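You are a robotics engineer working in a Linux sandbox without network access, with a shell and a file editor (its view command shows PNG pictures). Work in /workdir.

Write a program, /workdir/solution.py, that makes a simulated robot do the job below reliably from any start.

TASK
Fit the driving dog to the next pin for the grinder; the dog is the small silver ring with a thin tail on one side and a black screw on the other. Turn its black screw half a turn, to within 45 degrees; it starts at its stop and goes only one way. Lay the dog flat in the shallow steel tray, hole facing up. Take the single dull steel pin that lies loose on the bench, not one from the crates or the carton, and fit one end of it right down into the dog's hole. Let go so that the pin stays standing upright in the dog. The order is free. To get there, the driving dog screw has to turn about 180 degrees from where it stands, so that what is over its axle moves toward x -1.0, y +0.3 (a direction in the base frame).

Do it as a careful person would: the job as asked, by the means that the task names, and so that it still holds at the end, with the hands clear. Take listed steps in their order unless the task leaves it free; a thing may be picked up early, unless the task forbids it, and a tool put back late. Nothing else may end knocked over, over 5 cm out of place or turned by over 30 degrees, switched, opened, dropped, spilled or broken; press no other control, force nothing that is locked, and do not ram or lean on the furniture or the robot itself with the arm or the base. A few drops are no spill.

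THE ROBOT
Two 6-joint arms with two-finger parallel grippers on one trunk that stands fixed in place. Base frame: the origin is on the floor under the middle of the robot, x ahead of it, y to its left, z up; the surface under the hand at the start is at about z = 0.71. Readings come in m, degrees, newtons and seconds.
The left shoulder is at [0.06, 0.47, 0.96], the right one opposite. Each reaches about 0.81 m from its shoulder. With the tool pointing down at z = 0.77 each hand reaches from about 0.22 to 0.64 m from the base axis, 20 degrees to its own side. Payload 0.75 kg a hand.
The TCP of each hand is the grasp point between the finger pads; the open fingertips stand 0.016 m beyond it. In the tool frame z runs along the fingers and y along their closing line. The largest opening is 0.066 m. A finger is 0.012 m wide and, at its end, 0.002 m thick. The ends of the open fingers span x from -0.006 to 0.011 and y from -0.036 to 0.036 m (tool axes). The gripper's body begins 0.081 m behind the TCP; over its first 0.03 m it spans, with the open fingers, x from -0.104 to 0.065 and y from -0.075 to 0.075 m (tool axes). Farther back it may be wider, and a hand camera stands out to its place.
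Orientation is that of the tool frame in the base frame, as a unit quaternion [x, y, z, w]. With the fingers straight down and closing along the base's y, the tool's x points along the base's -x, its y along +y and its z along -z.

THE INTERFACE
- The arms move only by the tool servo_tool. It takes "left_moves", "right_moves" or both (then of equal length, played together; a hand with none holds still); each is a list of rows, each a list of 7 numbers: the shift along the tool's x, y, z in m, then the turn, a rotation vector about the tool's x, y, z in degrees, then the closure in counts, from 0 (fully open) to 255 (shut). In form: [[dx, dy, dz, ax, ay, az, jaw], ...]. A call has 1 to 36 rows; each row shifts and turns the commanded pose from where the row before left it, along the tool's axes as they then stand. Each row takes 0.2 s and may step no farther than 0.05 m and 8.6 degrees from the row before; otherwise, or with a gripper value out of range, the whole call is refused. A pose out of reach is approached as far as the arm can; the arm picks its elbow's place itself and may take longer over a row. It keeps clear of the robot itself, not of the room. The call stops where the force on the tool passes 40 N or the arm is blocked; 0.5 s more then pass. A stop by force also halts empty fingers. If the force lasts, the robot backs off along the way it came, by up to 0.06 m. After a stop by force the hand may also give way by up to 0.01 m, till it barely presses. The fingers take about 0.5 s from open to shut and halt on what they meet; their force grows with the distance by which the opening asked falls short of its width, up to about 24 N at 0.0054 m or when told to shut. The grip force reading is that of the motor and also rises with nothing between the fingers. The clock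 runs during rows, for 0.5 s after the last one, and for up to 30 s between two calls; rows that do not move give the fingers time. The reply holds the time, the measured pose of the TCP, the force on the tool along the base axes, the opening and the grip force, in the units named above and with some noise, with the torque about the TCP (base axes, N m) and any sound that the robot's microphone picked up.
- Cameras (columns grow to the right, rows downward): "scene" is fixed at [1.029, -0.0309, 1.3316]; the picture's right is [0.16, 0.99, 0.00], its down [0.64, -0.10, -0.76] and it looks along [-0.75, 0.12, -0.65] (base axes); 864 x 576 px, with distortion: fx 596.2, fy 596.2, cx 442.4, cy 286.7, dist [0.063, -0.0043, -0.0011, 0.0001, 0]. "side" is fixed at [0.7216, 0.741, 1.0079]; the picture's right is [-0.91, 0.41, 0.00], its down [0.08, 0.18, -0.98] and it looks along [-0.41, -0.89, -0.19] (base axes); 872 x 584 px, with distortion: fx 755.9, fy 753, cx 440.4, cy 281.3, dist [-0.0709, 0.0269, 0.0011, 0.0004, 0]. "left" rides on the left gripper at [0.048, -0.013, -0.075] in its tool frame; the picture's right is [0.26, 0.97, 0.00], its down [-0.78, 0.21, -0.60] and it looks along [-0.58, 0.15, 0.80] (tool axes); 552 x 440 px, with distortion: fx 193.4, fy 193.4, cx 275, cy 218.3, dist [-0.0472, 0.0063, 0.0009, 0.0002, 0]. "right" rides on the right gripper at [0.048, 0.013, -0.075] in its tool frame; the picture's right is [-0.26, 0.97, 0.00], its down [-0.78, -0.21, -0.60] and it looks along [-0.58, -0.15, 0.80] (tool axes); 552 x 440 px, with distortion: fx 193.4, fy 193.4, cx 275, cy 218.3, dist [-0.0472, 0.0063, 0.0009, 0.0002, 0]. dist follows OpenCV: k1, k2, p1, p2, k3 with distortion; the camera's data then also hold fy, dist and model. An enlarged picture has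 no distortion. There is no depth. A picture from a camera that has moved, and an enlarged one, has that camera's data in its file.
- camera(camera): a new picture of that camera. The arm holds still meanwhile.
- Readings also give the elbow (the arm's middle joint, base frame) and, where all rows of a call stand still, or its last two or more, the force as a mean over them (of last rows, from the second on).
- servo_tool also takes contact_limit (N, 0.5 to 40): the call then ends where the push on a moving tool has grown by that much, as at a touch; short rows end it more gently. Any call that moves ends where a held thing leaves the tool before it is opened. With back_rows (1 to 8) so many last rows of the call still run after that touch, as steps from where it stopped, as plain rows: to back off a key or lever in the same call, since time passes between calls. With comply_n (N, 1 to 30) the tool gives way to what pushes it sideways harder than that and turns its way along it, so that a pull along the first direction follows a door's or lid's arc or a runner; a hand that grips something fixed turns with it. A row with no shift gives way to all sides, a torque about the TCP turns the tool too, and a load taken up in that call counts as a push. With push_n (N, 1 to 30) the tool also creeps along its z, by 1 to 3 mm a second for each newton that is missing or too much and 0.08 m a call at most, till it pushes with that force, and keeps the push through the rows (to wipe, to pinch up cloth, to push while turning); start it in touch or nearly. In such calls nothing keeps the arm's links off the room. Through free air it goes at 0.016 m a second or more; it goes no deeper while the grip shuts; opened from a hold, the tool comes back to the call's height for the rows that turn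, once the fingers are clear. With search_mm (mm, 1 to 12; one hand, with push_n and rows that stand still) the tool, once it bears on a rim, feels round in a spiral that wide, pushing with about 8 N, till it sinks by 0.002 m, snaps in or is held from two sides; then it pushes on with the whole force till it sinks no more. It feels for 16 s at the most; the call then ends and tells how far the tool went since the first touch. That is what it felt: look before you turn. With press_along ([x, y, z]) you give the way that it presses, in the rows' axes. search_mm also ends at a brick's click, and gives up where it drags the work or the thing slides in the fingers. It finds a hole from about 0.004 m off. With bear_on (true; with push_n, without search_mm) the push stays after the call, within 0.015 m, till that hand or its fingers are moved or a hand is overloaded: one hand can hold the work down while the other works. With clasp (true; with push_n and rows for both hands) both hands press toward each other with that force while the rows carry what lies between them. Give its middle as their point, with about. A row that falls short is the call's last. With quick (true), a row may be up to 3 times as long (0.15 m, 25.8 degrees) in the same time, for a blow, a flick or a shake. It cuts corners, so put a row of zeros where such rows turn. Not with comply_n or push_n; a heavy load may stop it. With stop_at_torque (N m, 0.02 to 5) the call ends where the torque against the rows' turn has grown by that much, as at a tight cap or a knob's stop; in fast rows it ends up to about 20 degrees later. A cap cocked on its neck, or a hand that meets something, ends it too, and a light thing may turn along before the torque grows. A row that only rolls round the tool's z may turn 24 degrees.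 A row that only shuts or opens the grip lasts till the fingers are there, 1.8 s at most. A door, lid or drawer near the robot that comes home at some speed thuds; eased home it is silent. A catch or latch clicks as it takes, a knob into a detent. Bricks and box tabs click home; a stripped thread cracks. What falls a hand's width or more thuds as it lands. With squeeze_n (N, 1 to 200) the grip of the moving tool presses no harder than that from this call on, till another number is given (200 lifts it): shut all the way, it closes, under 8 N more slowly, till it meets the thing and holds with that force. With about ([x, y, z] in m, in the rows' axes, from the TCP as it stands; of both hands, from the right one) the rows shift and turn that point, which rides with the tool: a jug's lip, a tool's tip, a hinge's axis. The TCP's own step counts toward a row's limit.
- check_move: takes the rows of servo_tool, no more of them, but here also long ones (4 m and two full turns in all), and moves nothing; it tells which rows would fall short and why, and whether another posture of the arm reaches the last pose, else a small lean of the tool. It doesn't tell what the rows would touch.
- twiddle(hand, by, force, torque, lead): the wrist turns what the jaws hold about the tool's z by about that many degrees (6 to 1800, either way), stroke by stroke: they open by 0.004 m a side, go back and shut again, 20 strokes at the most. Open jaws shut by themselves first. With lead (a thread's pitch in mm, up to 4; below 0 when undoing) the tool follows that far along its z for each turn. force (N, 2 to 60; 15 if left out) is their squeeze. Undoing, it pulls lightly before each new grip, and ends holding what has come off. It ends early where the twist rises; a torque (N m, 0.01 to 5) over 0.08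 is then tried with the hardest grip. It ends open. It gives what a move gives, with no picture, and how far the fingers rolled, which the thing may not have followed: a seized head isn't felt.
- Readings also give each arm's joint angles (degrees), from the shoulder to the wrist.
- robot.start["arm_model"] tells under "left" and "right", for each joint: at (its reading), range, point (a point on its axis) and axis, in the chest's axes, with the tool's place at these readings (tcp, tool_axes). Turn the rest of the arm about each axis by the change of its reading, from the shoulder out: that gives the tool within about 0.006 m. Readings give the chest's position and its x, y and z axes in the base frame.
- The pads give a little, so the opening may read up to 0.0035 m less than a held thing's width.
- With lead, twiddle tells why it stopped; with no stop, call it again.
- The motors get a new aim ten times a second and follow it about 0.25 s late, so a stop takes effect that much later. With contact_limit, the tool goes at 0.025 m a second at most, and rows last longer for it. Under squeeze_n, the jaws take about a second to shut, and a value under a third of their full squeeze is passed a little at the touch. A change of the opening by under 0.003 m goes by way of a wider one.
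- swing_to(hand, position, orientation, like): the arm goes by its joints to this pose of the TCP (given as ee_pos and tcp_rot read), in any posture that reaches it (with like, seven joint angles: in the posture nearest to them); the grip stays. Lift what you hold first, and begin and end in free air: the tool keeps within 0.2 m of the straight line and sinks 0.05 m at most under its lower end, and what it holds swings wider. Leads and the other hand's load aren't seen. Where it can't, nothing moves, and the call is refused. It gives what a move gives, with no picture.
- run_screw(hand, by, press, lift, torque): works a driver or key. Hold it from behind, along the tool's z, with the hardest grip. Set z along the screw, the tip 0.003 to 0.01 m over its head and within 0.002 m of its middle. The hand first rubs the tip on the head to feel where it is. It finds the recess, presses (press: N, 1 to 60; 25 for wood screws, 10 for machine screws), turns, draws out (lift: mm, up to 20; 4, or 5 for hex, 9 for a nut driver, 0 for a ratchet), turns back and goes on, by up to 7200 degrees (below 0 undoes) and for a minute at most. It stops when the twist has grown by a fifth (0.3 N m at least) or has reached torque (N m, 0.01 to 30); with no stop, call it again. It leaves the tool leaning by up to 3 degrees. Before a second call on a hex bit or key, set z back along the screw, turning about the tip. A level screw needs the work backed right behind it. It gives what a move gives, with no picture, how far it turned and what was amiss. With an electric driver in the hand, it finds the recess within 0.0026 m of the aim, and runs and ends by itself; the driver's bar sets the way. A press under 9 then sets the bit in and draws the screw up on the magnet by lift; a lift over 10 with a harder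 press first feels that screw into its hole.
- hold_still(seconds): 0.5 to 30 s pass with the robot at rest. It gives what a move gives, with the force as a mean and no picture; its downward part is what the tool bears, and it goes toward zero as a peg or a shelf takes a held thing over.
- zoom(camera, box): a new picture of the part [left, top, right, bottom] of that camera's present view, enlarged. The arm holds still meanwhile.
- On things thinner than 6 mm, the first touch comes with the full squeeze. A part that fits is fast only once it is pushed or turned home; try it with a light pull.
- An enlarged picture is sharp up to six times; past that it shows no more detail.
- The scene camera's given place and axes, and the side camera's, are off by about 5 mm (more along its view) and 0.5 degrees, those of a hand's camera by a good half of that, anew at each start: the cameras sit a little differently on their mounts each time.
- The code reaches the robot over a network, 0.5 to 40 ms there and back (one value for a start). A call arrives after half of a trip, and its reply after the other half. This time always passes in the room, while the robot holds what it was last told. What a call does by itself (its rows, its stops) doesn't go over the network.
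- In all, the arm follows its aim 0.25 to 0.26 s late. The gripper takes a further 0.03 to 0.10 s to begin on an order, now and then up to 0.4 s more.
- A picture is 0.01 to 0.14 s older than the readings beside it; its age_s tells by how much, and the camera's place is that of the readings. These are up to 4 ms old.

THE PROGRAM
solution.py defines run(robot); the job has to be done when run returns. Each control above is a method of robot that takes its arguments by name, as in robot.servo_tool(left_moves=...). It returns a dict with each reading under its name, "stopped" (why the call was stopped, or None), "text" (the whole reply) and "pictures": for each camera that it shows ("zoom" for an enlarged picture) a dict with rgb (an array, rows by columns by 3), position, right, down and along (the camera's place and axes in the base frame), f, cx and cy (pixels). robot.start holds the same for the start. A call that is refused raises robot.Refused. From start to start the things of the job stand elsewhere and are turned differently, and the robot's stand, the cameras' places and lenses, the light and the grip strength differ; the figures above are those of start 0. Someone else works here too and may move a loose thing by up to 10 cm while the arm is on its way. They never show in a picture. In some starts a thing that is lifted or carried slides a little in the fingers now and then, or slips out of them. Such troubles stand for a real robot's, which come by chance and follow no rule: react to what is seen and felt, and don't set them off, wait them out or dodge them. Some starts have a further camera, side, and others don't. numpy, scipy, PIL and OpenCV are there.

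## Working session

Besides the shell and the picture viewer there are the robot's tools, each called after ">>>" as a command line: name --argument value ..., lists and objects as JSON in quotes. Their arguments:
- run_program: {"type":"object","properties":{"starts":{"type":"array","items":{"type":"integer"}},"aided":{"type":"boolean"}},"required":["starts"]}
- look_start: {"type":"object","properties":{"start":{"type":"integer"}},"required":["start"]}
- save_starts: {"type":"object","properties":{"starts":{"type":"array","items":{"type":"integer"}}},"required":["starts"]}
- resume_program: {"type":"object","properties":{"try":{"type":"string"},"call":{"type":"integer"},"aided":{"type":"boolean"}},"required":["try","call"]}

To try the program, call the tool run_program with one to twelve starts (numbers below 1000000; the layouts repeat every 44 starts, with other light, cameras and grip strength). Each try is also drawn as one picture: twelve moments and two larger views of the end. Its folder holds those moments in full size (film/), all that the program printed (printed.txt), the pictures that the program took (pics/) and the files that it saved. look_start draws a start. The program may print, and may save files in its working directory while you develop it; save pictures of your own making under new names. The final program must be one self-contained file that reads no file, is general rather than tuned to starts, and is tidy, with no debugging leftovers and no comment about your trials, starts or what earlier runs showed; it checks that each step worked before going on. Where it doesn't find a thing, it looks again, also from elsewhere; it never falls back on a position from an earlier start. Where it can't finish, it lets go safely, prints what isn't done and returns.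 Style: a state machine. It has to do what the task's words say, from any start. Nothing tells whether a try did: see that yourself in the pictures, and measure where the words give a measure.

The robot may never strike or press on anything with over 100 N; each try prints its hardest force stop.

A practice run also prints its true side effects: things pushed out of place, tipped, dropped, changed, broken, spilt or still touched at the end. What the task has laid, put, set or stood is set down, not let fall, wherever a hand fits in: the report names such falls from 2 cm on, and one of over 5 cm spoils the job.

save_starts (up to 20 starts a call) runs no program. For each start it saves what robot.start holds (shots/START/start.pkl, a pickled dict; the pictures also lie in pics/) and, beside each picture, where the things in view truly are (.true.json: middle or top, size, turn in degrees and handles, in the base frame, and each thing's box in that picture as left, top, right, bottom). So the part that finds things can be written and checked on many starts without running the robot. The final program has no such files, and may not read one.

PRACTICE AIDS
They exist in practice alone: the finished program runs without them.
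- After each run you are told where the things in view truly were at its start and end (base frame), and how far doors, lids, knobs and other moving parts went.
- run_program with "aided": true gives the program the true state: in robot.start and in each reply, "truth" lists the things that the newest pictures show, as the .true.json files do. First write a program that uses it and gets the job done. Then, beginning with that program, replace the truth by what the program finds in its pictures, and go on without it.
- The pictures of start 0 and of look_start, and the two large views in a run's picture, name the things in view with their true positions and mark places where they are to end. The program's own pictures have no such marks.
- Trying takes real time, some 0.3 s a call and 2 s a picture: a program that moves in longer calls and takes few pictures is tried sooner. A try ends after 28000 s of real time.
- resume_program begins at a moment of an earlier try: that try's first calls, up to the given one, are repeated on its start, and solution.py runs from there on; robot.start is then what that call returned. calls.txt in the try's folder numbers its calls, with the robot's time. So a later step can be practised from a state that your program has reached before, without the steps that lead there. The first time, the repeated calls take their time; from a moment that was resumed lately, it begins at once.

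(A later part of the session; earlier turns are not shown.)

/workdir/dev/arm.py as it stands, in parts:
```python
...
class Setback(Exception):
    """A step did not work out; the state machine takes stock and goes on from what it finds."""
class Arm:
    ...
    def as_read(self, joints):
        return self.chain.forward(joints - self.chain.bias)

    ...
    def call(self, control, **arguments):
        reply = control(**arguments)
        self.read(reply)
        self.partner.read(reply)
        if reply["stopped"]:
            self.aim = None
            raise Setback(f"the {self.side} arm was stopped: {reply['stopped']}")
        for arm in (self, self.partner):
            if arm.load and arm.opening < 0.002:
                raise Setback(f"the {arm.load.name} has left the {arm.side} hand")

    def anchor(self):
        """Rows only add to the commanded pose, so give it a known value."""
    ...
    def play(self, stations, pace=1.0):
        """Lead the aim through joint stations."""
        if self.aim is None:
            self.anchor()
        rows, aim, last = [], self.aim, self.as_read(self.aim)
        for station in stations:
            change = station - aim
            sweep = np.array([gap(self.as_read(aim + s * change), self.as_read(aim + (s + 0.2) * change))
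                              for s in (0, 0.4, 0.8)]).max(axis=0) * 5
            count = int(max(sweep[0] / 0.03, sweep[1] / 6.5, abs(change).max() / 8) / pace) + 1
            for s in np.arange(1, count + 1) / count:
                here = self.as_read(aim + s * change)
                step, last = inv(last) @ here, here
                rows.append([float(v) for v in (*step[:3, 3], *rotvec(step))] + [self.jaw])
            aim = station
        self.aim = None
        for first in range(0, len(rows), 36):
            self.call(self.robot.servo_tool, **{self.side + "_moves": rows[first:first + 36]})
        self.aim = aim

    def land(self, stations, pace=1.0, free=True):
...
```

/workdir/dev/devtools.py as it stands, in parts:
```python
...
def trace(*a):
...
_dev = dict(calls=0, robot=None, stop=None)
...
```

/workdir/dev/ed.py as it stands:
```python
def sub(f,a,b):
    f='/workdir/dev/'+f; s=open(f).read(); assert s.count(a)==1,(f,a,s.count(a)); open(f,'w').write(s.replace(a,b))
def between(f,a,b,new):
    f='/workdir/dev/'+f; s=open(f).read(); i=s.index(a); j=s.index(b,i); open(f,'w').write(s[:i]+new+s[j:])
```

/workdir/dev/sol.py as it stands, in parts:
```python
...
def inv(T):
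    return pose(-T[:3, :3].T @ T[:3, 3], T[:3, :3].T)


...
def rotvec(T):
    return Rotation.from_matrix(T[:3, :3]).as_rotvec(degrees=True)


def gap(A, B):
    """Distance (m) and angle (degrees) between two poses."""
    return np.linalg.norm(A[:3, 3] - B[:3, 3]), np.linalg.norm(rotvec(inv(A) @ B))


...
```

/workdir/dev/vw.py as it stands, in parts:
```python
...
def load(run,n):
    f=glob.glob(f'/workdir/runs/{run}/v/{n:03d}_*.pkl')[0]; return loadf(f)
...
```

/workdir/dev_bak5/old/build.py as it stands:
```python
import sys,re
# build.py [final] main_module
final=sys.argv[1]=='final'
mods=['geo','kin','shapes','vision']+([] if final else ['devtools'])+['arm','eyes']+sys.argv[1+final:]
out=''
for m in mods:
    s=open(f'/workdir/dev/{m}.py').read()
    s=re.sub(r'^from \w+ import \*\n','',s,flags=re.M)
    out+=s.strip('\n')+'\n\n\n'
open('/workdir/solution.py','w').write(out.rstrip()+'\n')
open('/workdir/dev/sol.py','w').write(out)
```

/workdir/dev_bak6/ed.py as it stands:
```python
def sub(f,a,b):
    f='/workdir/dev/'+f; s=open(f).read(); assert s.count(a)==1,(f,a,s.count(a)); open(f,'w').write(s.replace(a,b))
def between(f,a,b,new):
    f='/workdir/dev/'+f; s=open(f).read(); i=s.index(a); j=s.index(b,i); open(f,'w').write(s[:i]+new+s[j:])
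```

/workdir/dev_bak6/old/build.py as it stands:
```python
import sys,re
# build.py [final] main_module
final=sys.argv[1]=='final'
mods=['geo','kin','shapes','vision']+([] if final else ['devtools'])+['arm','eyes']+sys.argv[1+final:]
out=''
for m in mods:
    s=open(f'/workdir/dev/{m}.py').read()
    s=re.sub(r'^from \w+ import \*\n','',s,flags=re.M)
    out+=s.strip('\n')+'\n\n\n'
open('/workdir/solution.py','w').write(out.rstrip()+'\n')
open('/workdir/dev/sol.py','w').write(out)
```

>>> resume_program --try "059_start208" --call 77

```text
start 208: the program ran to its end; ended at 174 s after 0 calls; force stops 0; side effects: dog is still touched; dog doesn't lie flat; picture: runs/060_start208/film.png
truly, at the start (base frame, m): driving dog screw middle [0.415, 0.096, 0.717], turned to 0.0 degrees (shut 0.0, open 450.0); driving dog middle [0.455, 0.074, 0.717], turned 152.0 degrees; steel tray top [0.632, 0.137, 0.713], turned 36.0 degrees; unground steel pin middle [0.355, -0.096, 0.716], turned -97.0 degrees; driving dog bore top [0.44, 0.082, 0.71], turned 132.0 degrees; steel tray middle [0.632, 0.137, 0.722], turned 36.0 degrees; supplies drawer middle [0.465, 0.5, 0.607], slid to 0.0 (shut 0.0, open 0.3); red reject bin middle [0.68, -0.29, 0.772], turned -90.0 degrees; index card middle [0.79, -0.06, 0.711], turned -90.0 degrees
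truly, at the end (base frame, m): driving dog screw middle [0.425, 0.045, 0.774], turned to 179.5 degrees (shut 0.0, open 450.0); driving dog middle [0.424, 0.086, 0.755], turned -90.0 degrees; steel tray top [0.632, 0.137, 0.713], turned 36.0 degrees; unground steel pin middle [0.355, -0.096, 0.716], turned -97.0 degrees; driving dog bore top [0.425, 0.068, 0.756], turned -112.0 degrees; steel tray middle [0.632, 0.137, 0.722], turned 36.0 degrees; rubber stamp middle [0.8, 0.08, 0.749], turned 90.0 degrees; index card middle [0.79, -0.06, 0.711], turned -90.0 degrees; red reject bin middle [0.68, -0.29, 0.772], turned -90.0 degrees; supplies drawer middle [0.465, 0.5, 0.607], slid to 0.0 (shut 0.0, open 0.3)
truly, parts that move: driving dog screw turns from 0 (shut) to 450 (open) degrees: 0 at the start, 0 to 179.5 on the way, 179.5 at the end; supplies drawer slides from 0 (shut) to 300 (open) mm: 0 at the start, 0 to 0 on the way, 0 at the end
time 174.4
right_joint angles [36.8, 49.3, 0.0, 90.3, -77.5, -46.9, 111.4]
left_joint angles [27.1, 49.2, 0.0, 103.6, -77.3, -56.8, 30.2]
right_ee_pos [0.4336, -0.0124, 0.7991]
stopped None
text time: 174.4
left_ee_pos: [0.4182, 0.1035, 0.7638]
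left_tcp_rot: [0.589, 0.596, -0.391, 0.382]
left_wrist_force: [0.2, -0.4, -1.2]
left_torque: [-0.09, 0.05, 0.03]
left_opening: 0.0054
left_grasp_force: 32.6
left_joint angles: [27.1, 49.2, 0.0, 103.6, -77.3, -56.8, 30.2]
left_elbow: [0.2971, 0.3491, 1.1109]
right_ee_pos: [0.4336, -0.0124, 0.7991]
right_tcp_rot: [-0.155, 0.827, 0.528, 0.114]
right_wrist_force: [-3.1, -1.6, -0.9]
right_torque: [-0.07, -0.03, -0.19]
right_opening: 0.0656
right_grasp_force: 0.2
right_joint angles: [36.8, 49.3, 0.0, 90.3, -77.5, -46.9, 111.4]
right_elbow: [0.2729, -0.3101, 1.1109]
chest position: [-0.0002, 0.0, 0.9598]
chest axes: [[1.0, 0.0, 0.0], [0.0, 1.0, 0.0], [0.0, 0.0, 1.0]]
```

>>> resume_program --try "059_start208" --call 78

```text
start 208: the program ran to its end; ended at 177 s after 0 calls; force stops 0; side effects: dog is still touched; dog doesn't lie flat; picture: runs/061_start208/film.png
truly, at the start (base frame, m): driving dog screw middle [0.415, 0.096, 0.717], turned to 0.0 degrees (shut 0.0, open 450.0); driving dog middle [0.455, 0.074, 0.717], turned 152.0 degrees; steel tray top [0.632, 0.137, 0.713], turned 36.0 degrees; unground steel pin middle [0.355, -0.096, 0.716], turned -97.0 degrees; driving dog bore top [0.44, 0.082, 0.71], turned 132.0 degrees; steel tray middle [0.632, 0.137, 0.722], turned 36.0 degrees; supplies drawer middle [0.465, 0.5, 0.607], slid to 0.0 (shut 0.0, open 0.3); red reject bin middle [0.68, -0.29, 0.772], turned -90.0 degrees; index card middle [0.79, -0.06, 0.711], turned -90.0 degrees
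truly, at the end (base frame, m): driving dog screw middle [0.424, 0.045, 0.774], turned to 179.5 degrees (shut 0.0, open 450.0); driving dog middle [0.424, 0.086, 0.755], turned -90.0 degrees; steel tray top [0.632, 0.137, 0.713], turned 36.0 degrees; unground steel pin middle [0.355, -0.096, 0.716], turned -97.0 degrees; driving dog bore top [0.425, 0.068, 0.756], turned -112.0 degrees; steel tray middle [0.632, 0.137, 0.722], turned 36.0 degrees; red reject bin middle [0.68, -0.29, 0.772], turned -90.0 degrees; rubber stamp middle [0.8, 0.08, 0.749], turned 90.0 degrees; index card middle [0.79, -0.06, 0.711], turned -90.0 degrees
truly, parts that move: driving dog screw turns from 0 (shut) to 450 (open) degrees: 0 at the start, 0 to 179.5 on the way, 179.5 at the end; supplies drawer slides from 0 (shut) to 300 (open) mm: 0 at the start, 0 to 0 on the way, 0 at the end
time 177.4
right_joint angles [39.8, 15.7, 0.0, 118.1, -64.1, -1.5, 86.3]
left_joint angles [27.1, 49.2, 0.0, 103.6, -77.4, -56.8, 30.2]
right_ee_pos [0.4416, -0.1457, 0.8884]
stopped None
text time: 177.4
left_ee_pos: [0.4182, 0.1034, 0.7638]
left_tcp_rot: [0.588, 0.596, -0.39, 0.382]
left_wrist_force: [0.1, -0.4, -1.2]
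left_torque: [-0.07, 0.05, 0.04]
left_opening: 0.0054
left_grasp_force: 32.6
left_joint angles: [27.1, 49.2, 0.0, 103.6, -77.4, -56.8, 30.2]
left_elbow: [0.2971, 0.3491, 1.1109]
right_ee_pos: [0.4416, -0.1457, 0.8884]
right_tcp_rot: [-0.144, 0.906, 0.215, 0.335]
right_wrist_force: [11.9, 9.1, -8.1]
right_torque: [0.26, 0.05, 0.14]
right_opening: 0.0656
right_grasp_force: 0.2
right_joint angles: [39.8, 15.7, 0.0, 118.1, -64.1, -1.5, 86.3]
right_elbow: [0.1659, -0.3811, 1.2329]
right hand out of reach, approached as far as the arm can: row 12 (row 12: the arm can't take that pose from this posture; short by 0.02 m and 5.0 degrees)
right joints allow a turn about the tool's z of: [160.0, -350.0]
chest position: [-0.0002, 0.0, 0.9598]
chest axes: [[1.0, 0.0, 0.0], [0.0, 1.0, 0.0], [0.0, 0.0, 1.0]]
```

```bash
cd /workdir; cp final_v3.py solution.py
```

```text
(no output)
```

```bash
cd /workdir; cmp solution.py final_v3.py && echo "solution.py is the v3 final"; grep -l "out of reach" runs/*/printed.txt | head -20; grep -h "out of reach" runs/*/printed.txt | cut -c1-250 | head -20; cat dev/devtools.py; cat dev/build.py
```

```text
solution.py is the v3 final
runs/061_start208/printed.txt
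right hand out of reach, approached as far as the arm can: row 12 (row 12: the arm can't take that pose from this posture; short by 0.02 m and 5.0 degrees)
# development aids; stripped from the final program
import os as _os, pickle as _pickle
np.set_printoptions(precision=2, suppress=True, linewidth=200)
_out = None
_count = [0]


def trace(*a):
    global _out
    if _os.path.basename(_os.getcwd()) == "dev":
        return
    if _out is None:
        _out = open("out.txt", "w", buffering=1)
    print(*a, file=_out)


def truth_poses(things):
    T = {}
    things = {t["name"] + ("" if "centre" in t else "_top"): t for t in things or []}
    if "driving dog" in things:
        t = things["driving dog"]
        T["dog"] = flat(*t["centre"], t["yaw"]) @ pose((0.0165, 0, 0))
    if "unground steel pin" in things:
        t = things["unground steel pin"]
        T["pin"] = flat(*t["centre"], t["yaw"])
    if "steel tray" in things:
        t = things["steel tray"]
        T["tray"] = flat(*t["centre"][:2], 0.735, t["yaw"])
    return T


def truth_text(things):
    return " ".join(f"{t['name'].split()[-1]}:{t.get('now', '')}" + (f"{t['centre']},y{t['yaw']},t{t['tilt']},{t['foot_top_z'][0]}" if "yaw" in t else "")
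                    for t in things or [] if t["name"] in ("driving dog", "driving dog screw", "unground steel pin"))


def show(tag, view, model, guess, fit):
    _count[0] += 1
    _os.makedirs("v", exist_ok=True)
    name = f"v/{_count[0]:03d}_{tag.replace(' ', '_')}"
    trace(f"  [{_count[0]}] {tag} q={fit.quality:.2f} seen={fit.seen:.2f} off", offset(guess, fit.pose).round(1))
    im = (255 * (np.clip(view.image[..., ::-1], 0, 255) / 255.) ** 0.7).astype(np.uint8).copy()
    for p in view.outline(model, fit.pose)[1]:
        cv2.circle(im, tuple(int(x) for x in np.round(p * 16)), 14, (0, 0, 255), -1, cv2.LINE_AA, 4)
    cv2.imwrite(name + ".jpg", im)
    _pickle.dump(dict(png=cv2.imencode(".png", view.image.astype(np.uint8))[1], frame=view.frame, focus=view.focus, centre=view.centre,
                      lens=view.lens, screens=[s.planes for s in view.screens], guess=guess, fit=tuple(fit),
                      truth=getattr(view, "truth", None)), open(name + ".pkl", "wb"))


_dev = dict(calls=0, robot=None, stop=None)


class _Counted:
    def __init__(self, robot):
        self._robot, self.start, self.Refused = robot, robot.start, robot.Refused

    def __getattr__(self, name):
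        def call(**k):
            _dev["calls"] += 1
            return getattr(self._robot, name)(**k)
        return call


def _named():
    n = {k: v for k, v in globals().items() if isinstance(v, type) and v.__module__ == __name__ or k in ("DOG", "PIN", "TRAY", "Pick", "Fit", "Choice")}
    n.update(robot=_dev["robot"], Refused=_dev["robot"].Refused)
    return n


def _checkpoint(job, state):
    names = {id(v): k for k, v in _named().items()}
    class P(_pickle.Pickler):
        def persistent_id(self, o):
            return names.get(id(o))
    _os.makedirs("ck", exist_ok=True)
    for v in job.eyes.wide.values():
        v.image, v.slopes = None, {}
    with open(f"ck/{_dev['calls']:04d}_{state.name}.pkl", "wb") as f:
        P(f).dump((job, state.name, _count[0], _dev["calls"]))


def _restore(data):
    import io
    names = _named()
    class U(_pickle.Unpickler):
        def persistent_load(self, k):
            return names[k]
    job, state, _count[0], _dev["calls"] = U(io.BytesIO(data)).load()
    return job, State[state]


def report(job, state):
    _checkpoint(job, state)
    if state.name == _dev["stop"]:
        raise StopIteration
    r = job.arms["left"].reply
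    trace(f"== {state.name} c={_dev['calls']} t={r['time']:.0f}", {m.name: (1000 * T[:3, 3]).round().tolist() + [round(heading(T[:3, 0]))] for m, T in job.world.resting.items()},
          [a.opening for a in job.arms.values()], truth_text(r.get("truth")))
    if state.name in ("FINISH", "GIVE_UP"):
        trace("bias", [a.chain.bias for a in job.arms.values()], job.world.bench)


_sights = []


def record(world, camera, model, fit):
    arm = world.arms.get(camera)
    r = world.arms["left"].reply
    _sights.append(dict(camera=camera, model=model.name, rel=inv(world.camera(camera)) @ fit.pose, q=fit.quality, seen=fit.seen, cov=fit.covariance,
                        joints=arm and arm.joints.copy(), mount=arm and arm.mount.copy(), load=arm and arm.load and arm.load.name,
                        truth=truth_poses(r.get("truth")).get(model.name), n=_count[0]))
    _pickle.dump(_sights, open("sights.pkl", "wb"))


_moves = []


def _move(arm, began, stations, ways, aims, free):
    _moves.append(dict(side=arm.side, began=began, goal=stations[-1], n=len(stations), way=ways[-1], aim=aims[-1], got=arm.joints.copy(), free=free,
                       load=arm.load and arm.load.name, trim=arm.trim.copy(), lead=arm.lead.copy(), slack=arm.aim_for(stations[-1]), call=_dev["calls"]))
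    _pickle.dump(_moves, open("moves.pkl", "wb"))


def where(job):
    arm = job.holder
    rel = inv(job.mouth) @ arm.held
    t = truth_text(arm.reply.get("truth"))
    return "(%.1f %.1f %.1f|%.0f %.0f)" % (*1000 * apply(rel, PIN.HALF * EX), *np.degrees(-rel[:2, 0])), t[t.find("dog:"):][:32], t[-5:]


def _blame(trouble):
    import traceback
    return "BUG " + traceback.format_exc() if isinstance(trouble, (LookupError, ValueError)) else ""
"""build.py [final] [stop=STATE] [ck=FILE] [exp=MODULE]"""
import sys,re,base64,zlib,ast
final='final' in sys.argv
opt=dict(a.split('=') for a in sys.argv[1:] if '=' in a)
mods=['geo','kin','shapes','vision']+([] if final else ['devtools'])+['arm','eyes','plan','job']+([opt['exp']] if 'exp' in opt else [])
out='';imports=set()
for m in mods:
    s=open(f'/workdir/dev/{m}.py').read()
    s=re.sub(r'^from \w+ import \*\n','',s,flags=re.M)
    if final:
        imports|=set(re.findall(r'^(?:from|import) .*$',s,flags=re.M))
        s=re.sub(r'^(?:from|import) .*\n','',s,flags=re.M)
        s=re.sub(r'^ *(trace|show|report|record)\(.*\n','',s,flags=re.M)
        s=re.sub(r'^.*# dev\n','',s,flags=re.M)
    out+=s.strip('\n')+'\n\n\n'
if final:
    froms={}
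    for i in sorted(imports):
        if i.startswith('from'):
            imports.remove(i); froms.setdefault(i.split()[1],[]).append(i.split(' import ')[1])
    imports|={f'from {k} import '+', '.join(v) for k,v in froms.items()}
    third=sorted((i for i in imports if re.search('cv2|numpy|scipy',i)),key=lambda i:(i[0]=='f',i))
    std=sorted(imports-set(third),key=lambda i:(i[0]=='f',i))
    out=open('/workdir/dev/head.txt').read()+'\n'+'\n'.join(std)+'\n\n'+'\n'.join(third)+'\n\n'+out
    ast.parse(out)
else:
    open('/workdir/dev/sol.py','w').write(out)
    out+='def run(robot):\n    _dev.update(robot=_Counted(robot), stop=%r)\n'%opt.get('stop')
    if 'ck' in opt:
        out+='    import base64, zlib\n    job, state = _restore(zlib.decompress(base64.b64decode(%r)))\n'%base64.b64encode(zlib.compress(open(opt['ck'],'rb').read()))
    else:
        out+='    job, state = Job(_dev["robot"]), State.PREPARE\n'
    out+='    with suppress(StopIteration):\n        '+('experiment(job, state)' if 'exp' in opt else 'job.state = state; job.run()')+'\n'
open('/workdir/solution.py','w').write(out.rstrip()+'\n')
```

```bash
cd /workdir; sed -n 1,45p runs/059_start202/calls.txt | tr '\n' ';'; echo; ls runs/059_start202/pics | grep png | head -30
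```

```text
1 0.1 s zoom;2 0.9 s zoom;3 1.5 s camera;4 8.2 s zoom;5 12.5 s zoom;6 19.7 s zoom;7 21.2 s zoom;8 22.4 s zoom;9 24.8 s swing_to;10 29.6 s servo_tool;11 30.4 s swing_to;12 35.0 s servo_tool;13 35.0 s zoom;14 38.7 s servo_tool;15 41.0 s servo_tool;16 41.1 s zoom;17 44.4 s servo_tool;18 45.8 s servo_tool;19 47.3 s servo_tool;20 48.7 s servo_tool;21 50.8 s servo_tool;22 50.9 s zoom;23 52.7 s swing_to;24 59.9 s servo_tool;25 59.9 s zoom;26 62.5 s servo_tool;27 63.4 s swing_to;28 66.2 s servo_tool;29 66.2 s zoom;30 67.8 s swing_to;31 75.2 s servo_tool;32 75.2 s zoom;33 79.4 s servo_tool;34 80.8 s servo_tool;35 82.1 s servo_tool;36 83.3 s servo_tool;37 83.3 s zoom;38 92.8 s servo_tool;39 95.7 s servo_tool;40 97.0 s servo_tool;41 98.6 s servo_tool;42 100.0 s servo_tool;43 100.0 s zoom;44 103.1 s servo_tool;45 104.3 s servo_tool;
000_left.png
000_right.png
000_scene.png
000_side.png
001_zoom.png
002_zoom.png
003_scene.png
004_zoom.png
006_zoom.png
007_zoom.png
009_zoom.png
010_zoom.png
017_zoom.png
021_zoom.png
029_zoom.png
033_zoom.png
038_zoom.png
042_zoom.png
048_zoom.png
056_zoom.png
060_zoom.png
078_zoom.png
082_zoom.png
084_zoom.png
087_zoom.png
094_zoom.png
098_zoom.png
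102_zoom.png
109_zoom.png
116_zoom.png
```

```bash
cd /workdir; python3 - <<'E'
import cv2,numpy as np
ims=[cv2.imread(f'runs/059_start202/pics/{n}_zoom.png') for n in ('029','033','038')]
h=420
ims=[cv2.resize(i,(int(i.shape[1]*h/i.shape[0]),h)) for i in ims]
im=np.hstack(ims); im=(255*(im/255.)**0.7).astype(np.uint8)
cv2.imwrite('/tmp/m202.png',im)
E
cd dev; python3 - <<'E'
from ed import *
sub('arm.py','''        """Lead the aim through joint stations."""
        if self.aim is None:
            self.anchor()
        rows, aim, last = [], self.aim, self.as_read(self.aim)
''','''        """Lead the aim through joint stations. A row out of reach ends a call early, so each call is checked."""
        if self.aim is None:
            self.anchor()
        aim, course = self.aim, [self.as_read(self.aim)]
''')
sub('arm.py','''            for s in np.arange(1, count + 1) / count:
                here = self.as_read(aim + s * change)
                step, last = inv(last) @ here, here
                rows.append([float(v) for v in (*step[:3, 3], *rotvec(step))] + [self.jaw])
            aim = station
        self.aim = None
        for first in range(0, len(rows), 36):
            self.call(self.robot.servo_tool, **{self.side + "_moves": rows[first:first + 36]})
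        self.aim = aim
''','''            course += [self.as_read(aim + s * change) for s in np.arange(1, count + 1) / count]
            aim = station
        self.aim = None
        for first in range(0, len(course) - 1, 36):
            leg = course[first:first + 37]
            steps = [inv(A) @ B for A, B in zip(leg, leg[1:])]
            rows = [[float(v) for v in (*step[:3, 3], *rotvec(step))] + [self.jaw] for step in steps]
            reply = self.call(self.robot.servo_tool, **{self.side + "_moves": rows})
            _lag(self, reply, leg[-1])  # dev
            if "out of reach" in reply["text"] or gap(self.as_read(self.joints), leg[-1])[0] > 0.04:
                raise Setback(f"the {self.side} arm fell short of its aim")
        self.aim = aim
''')
sub('arm.py','''                raise Setback(f"the {arm.load.name} has left the {arm.side} hand")
''','''                raise Setback(f"the {arm.load.name} has left the {arm.side} hand")
        return reply
''')
open('devtools.py','a').write('''

def _lag(arm, reply, T):
    d, a = gap(arm.as_read(arm.joints), T)
    extra = [l for l in reply["text"].splitlines() if "reach" in l or "short" in l]
    if d > 0.018 or a > 4 or extra:
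        trace("LAG", arm.side, _dev["calls"], round(1000 * d, 1), round(a, 1), arm.joints, extra)
''')
E
grep -n "def play" -A26 arm.py
```

```text
106:    def play(self, stations, pace=1.0):
107-        """Lead the aim through joint stations. A row out of reach ends a call early, so each call is checked."""
108-        if self.aim is None:
109-            self.anchor()
110-        aim, course = self.aim, [self.as_read(self.aim)]
111-        for station in stations:
112-            change = station - aim
113-            sweep = np.array([gap(self.as_read(aim + s * change), self.as_read(aim + (s + 0.2) * change))
114-                              for s in (0, 0.4, 0.8)]).max(axis=0) * 5
115-            count = int(max(sweep[0] / 0.03, sweep[1] / 6.5, abs(change).max() / 8) / pace) + 1
116-            course += [self.as_read(aim + s * change) for s in np.arange(1, count + 1) / count]
117-            aim = station
118-        self.aim = None
119-        for first in range(0, len(course) - 1, 36):
120-            leg = course[first:first + 37]
121-            steps = [inv(A) @ B for A, B in zip(leg, leg[1:])]
122-            rows = [[float(v) for v in (*step[:3, 3], *rotvec(step))] + [self.jaw] for step in steps]
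123-            reply = self.call(self.robot.servo_tool, **{self.side + "_moves": rows})
124-            _lag(self, reply, leg[-1])  # dev
125-            if "out of reach" in reply["text"] or gap(self.as_read(self.joints), leg[-1])[0] > 0.04:
126-                raise Setback(f"the {self.side} arm fell short of its aim")
127-        self.aim = aim
128-
129-    def land(self, stations, pace=1.0, free=True):
130-        """Go through joint stations, leading each joint by its friction, and rest at the last with slack joints."""
131-        ways = np.clip(np.diff(np.vstack([self.joints, *stations]), axis=0) / 0.08, -1, 1)
132-        aims = [self.aim_for(station, way) for station, way in zip(stations, ways)]
```

View /tmp/m202.png

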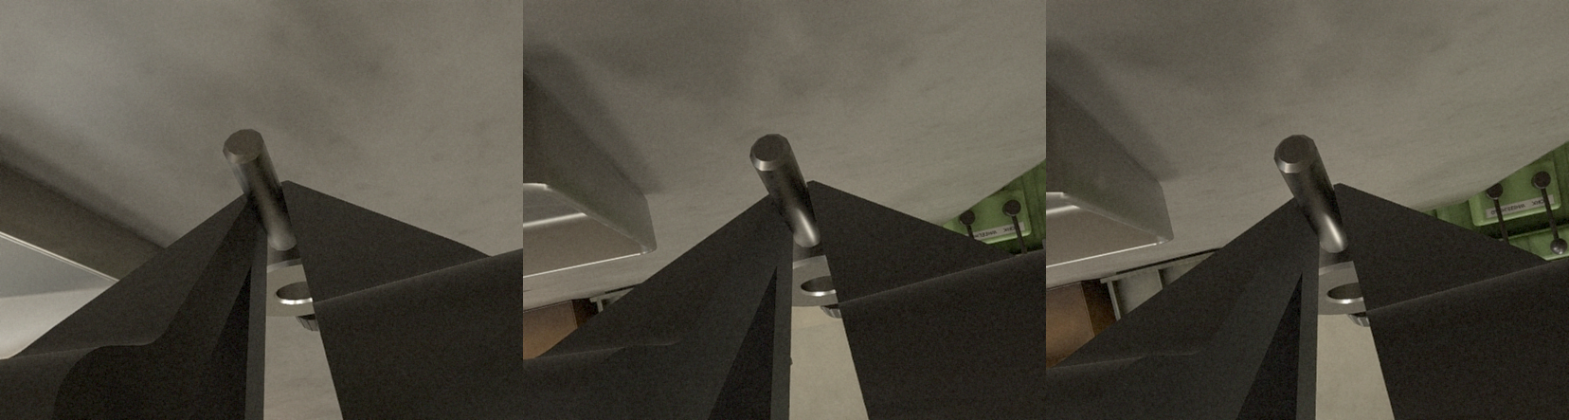

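```bash
cd /workdir/dev; python3 build.py
```

```text
(no output)
```

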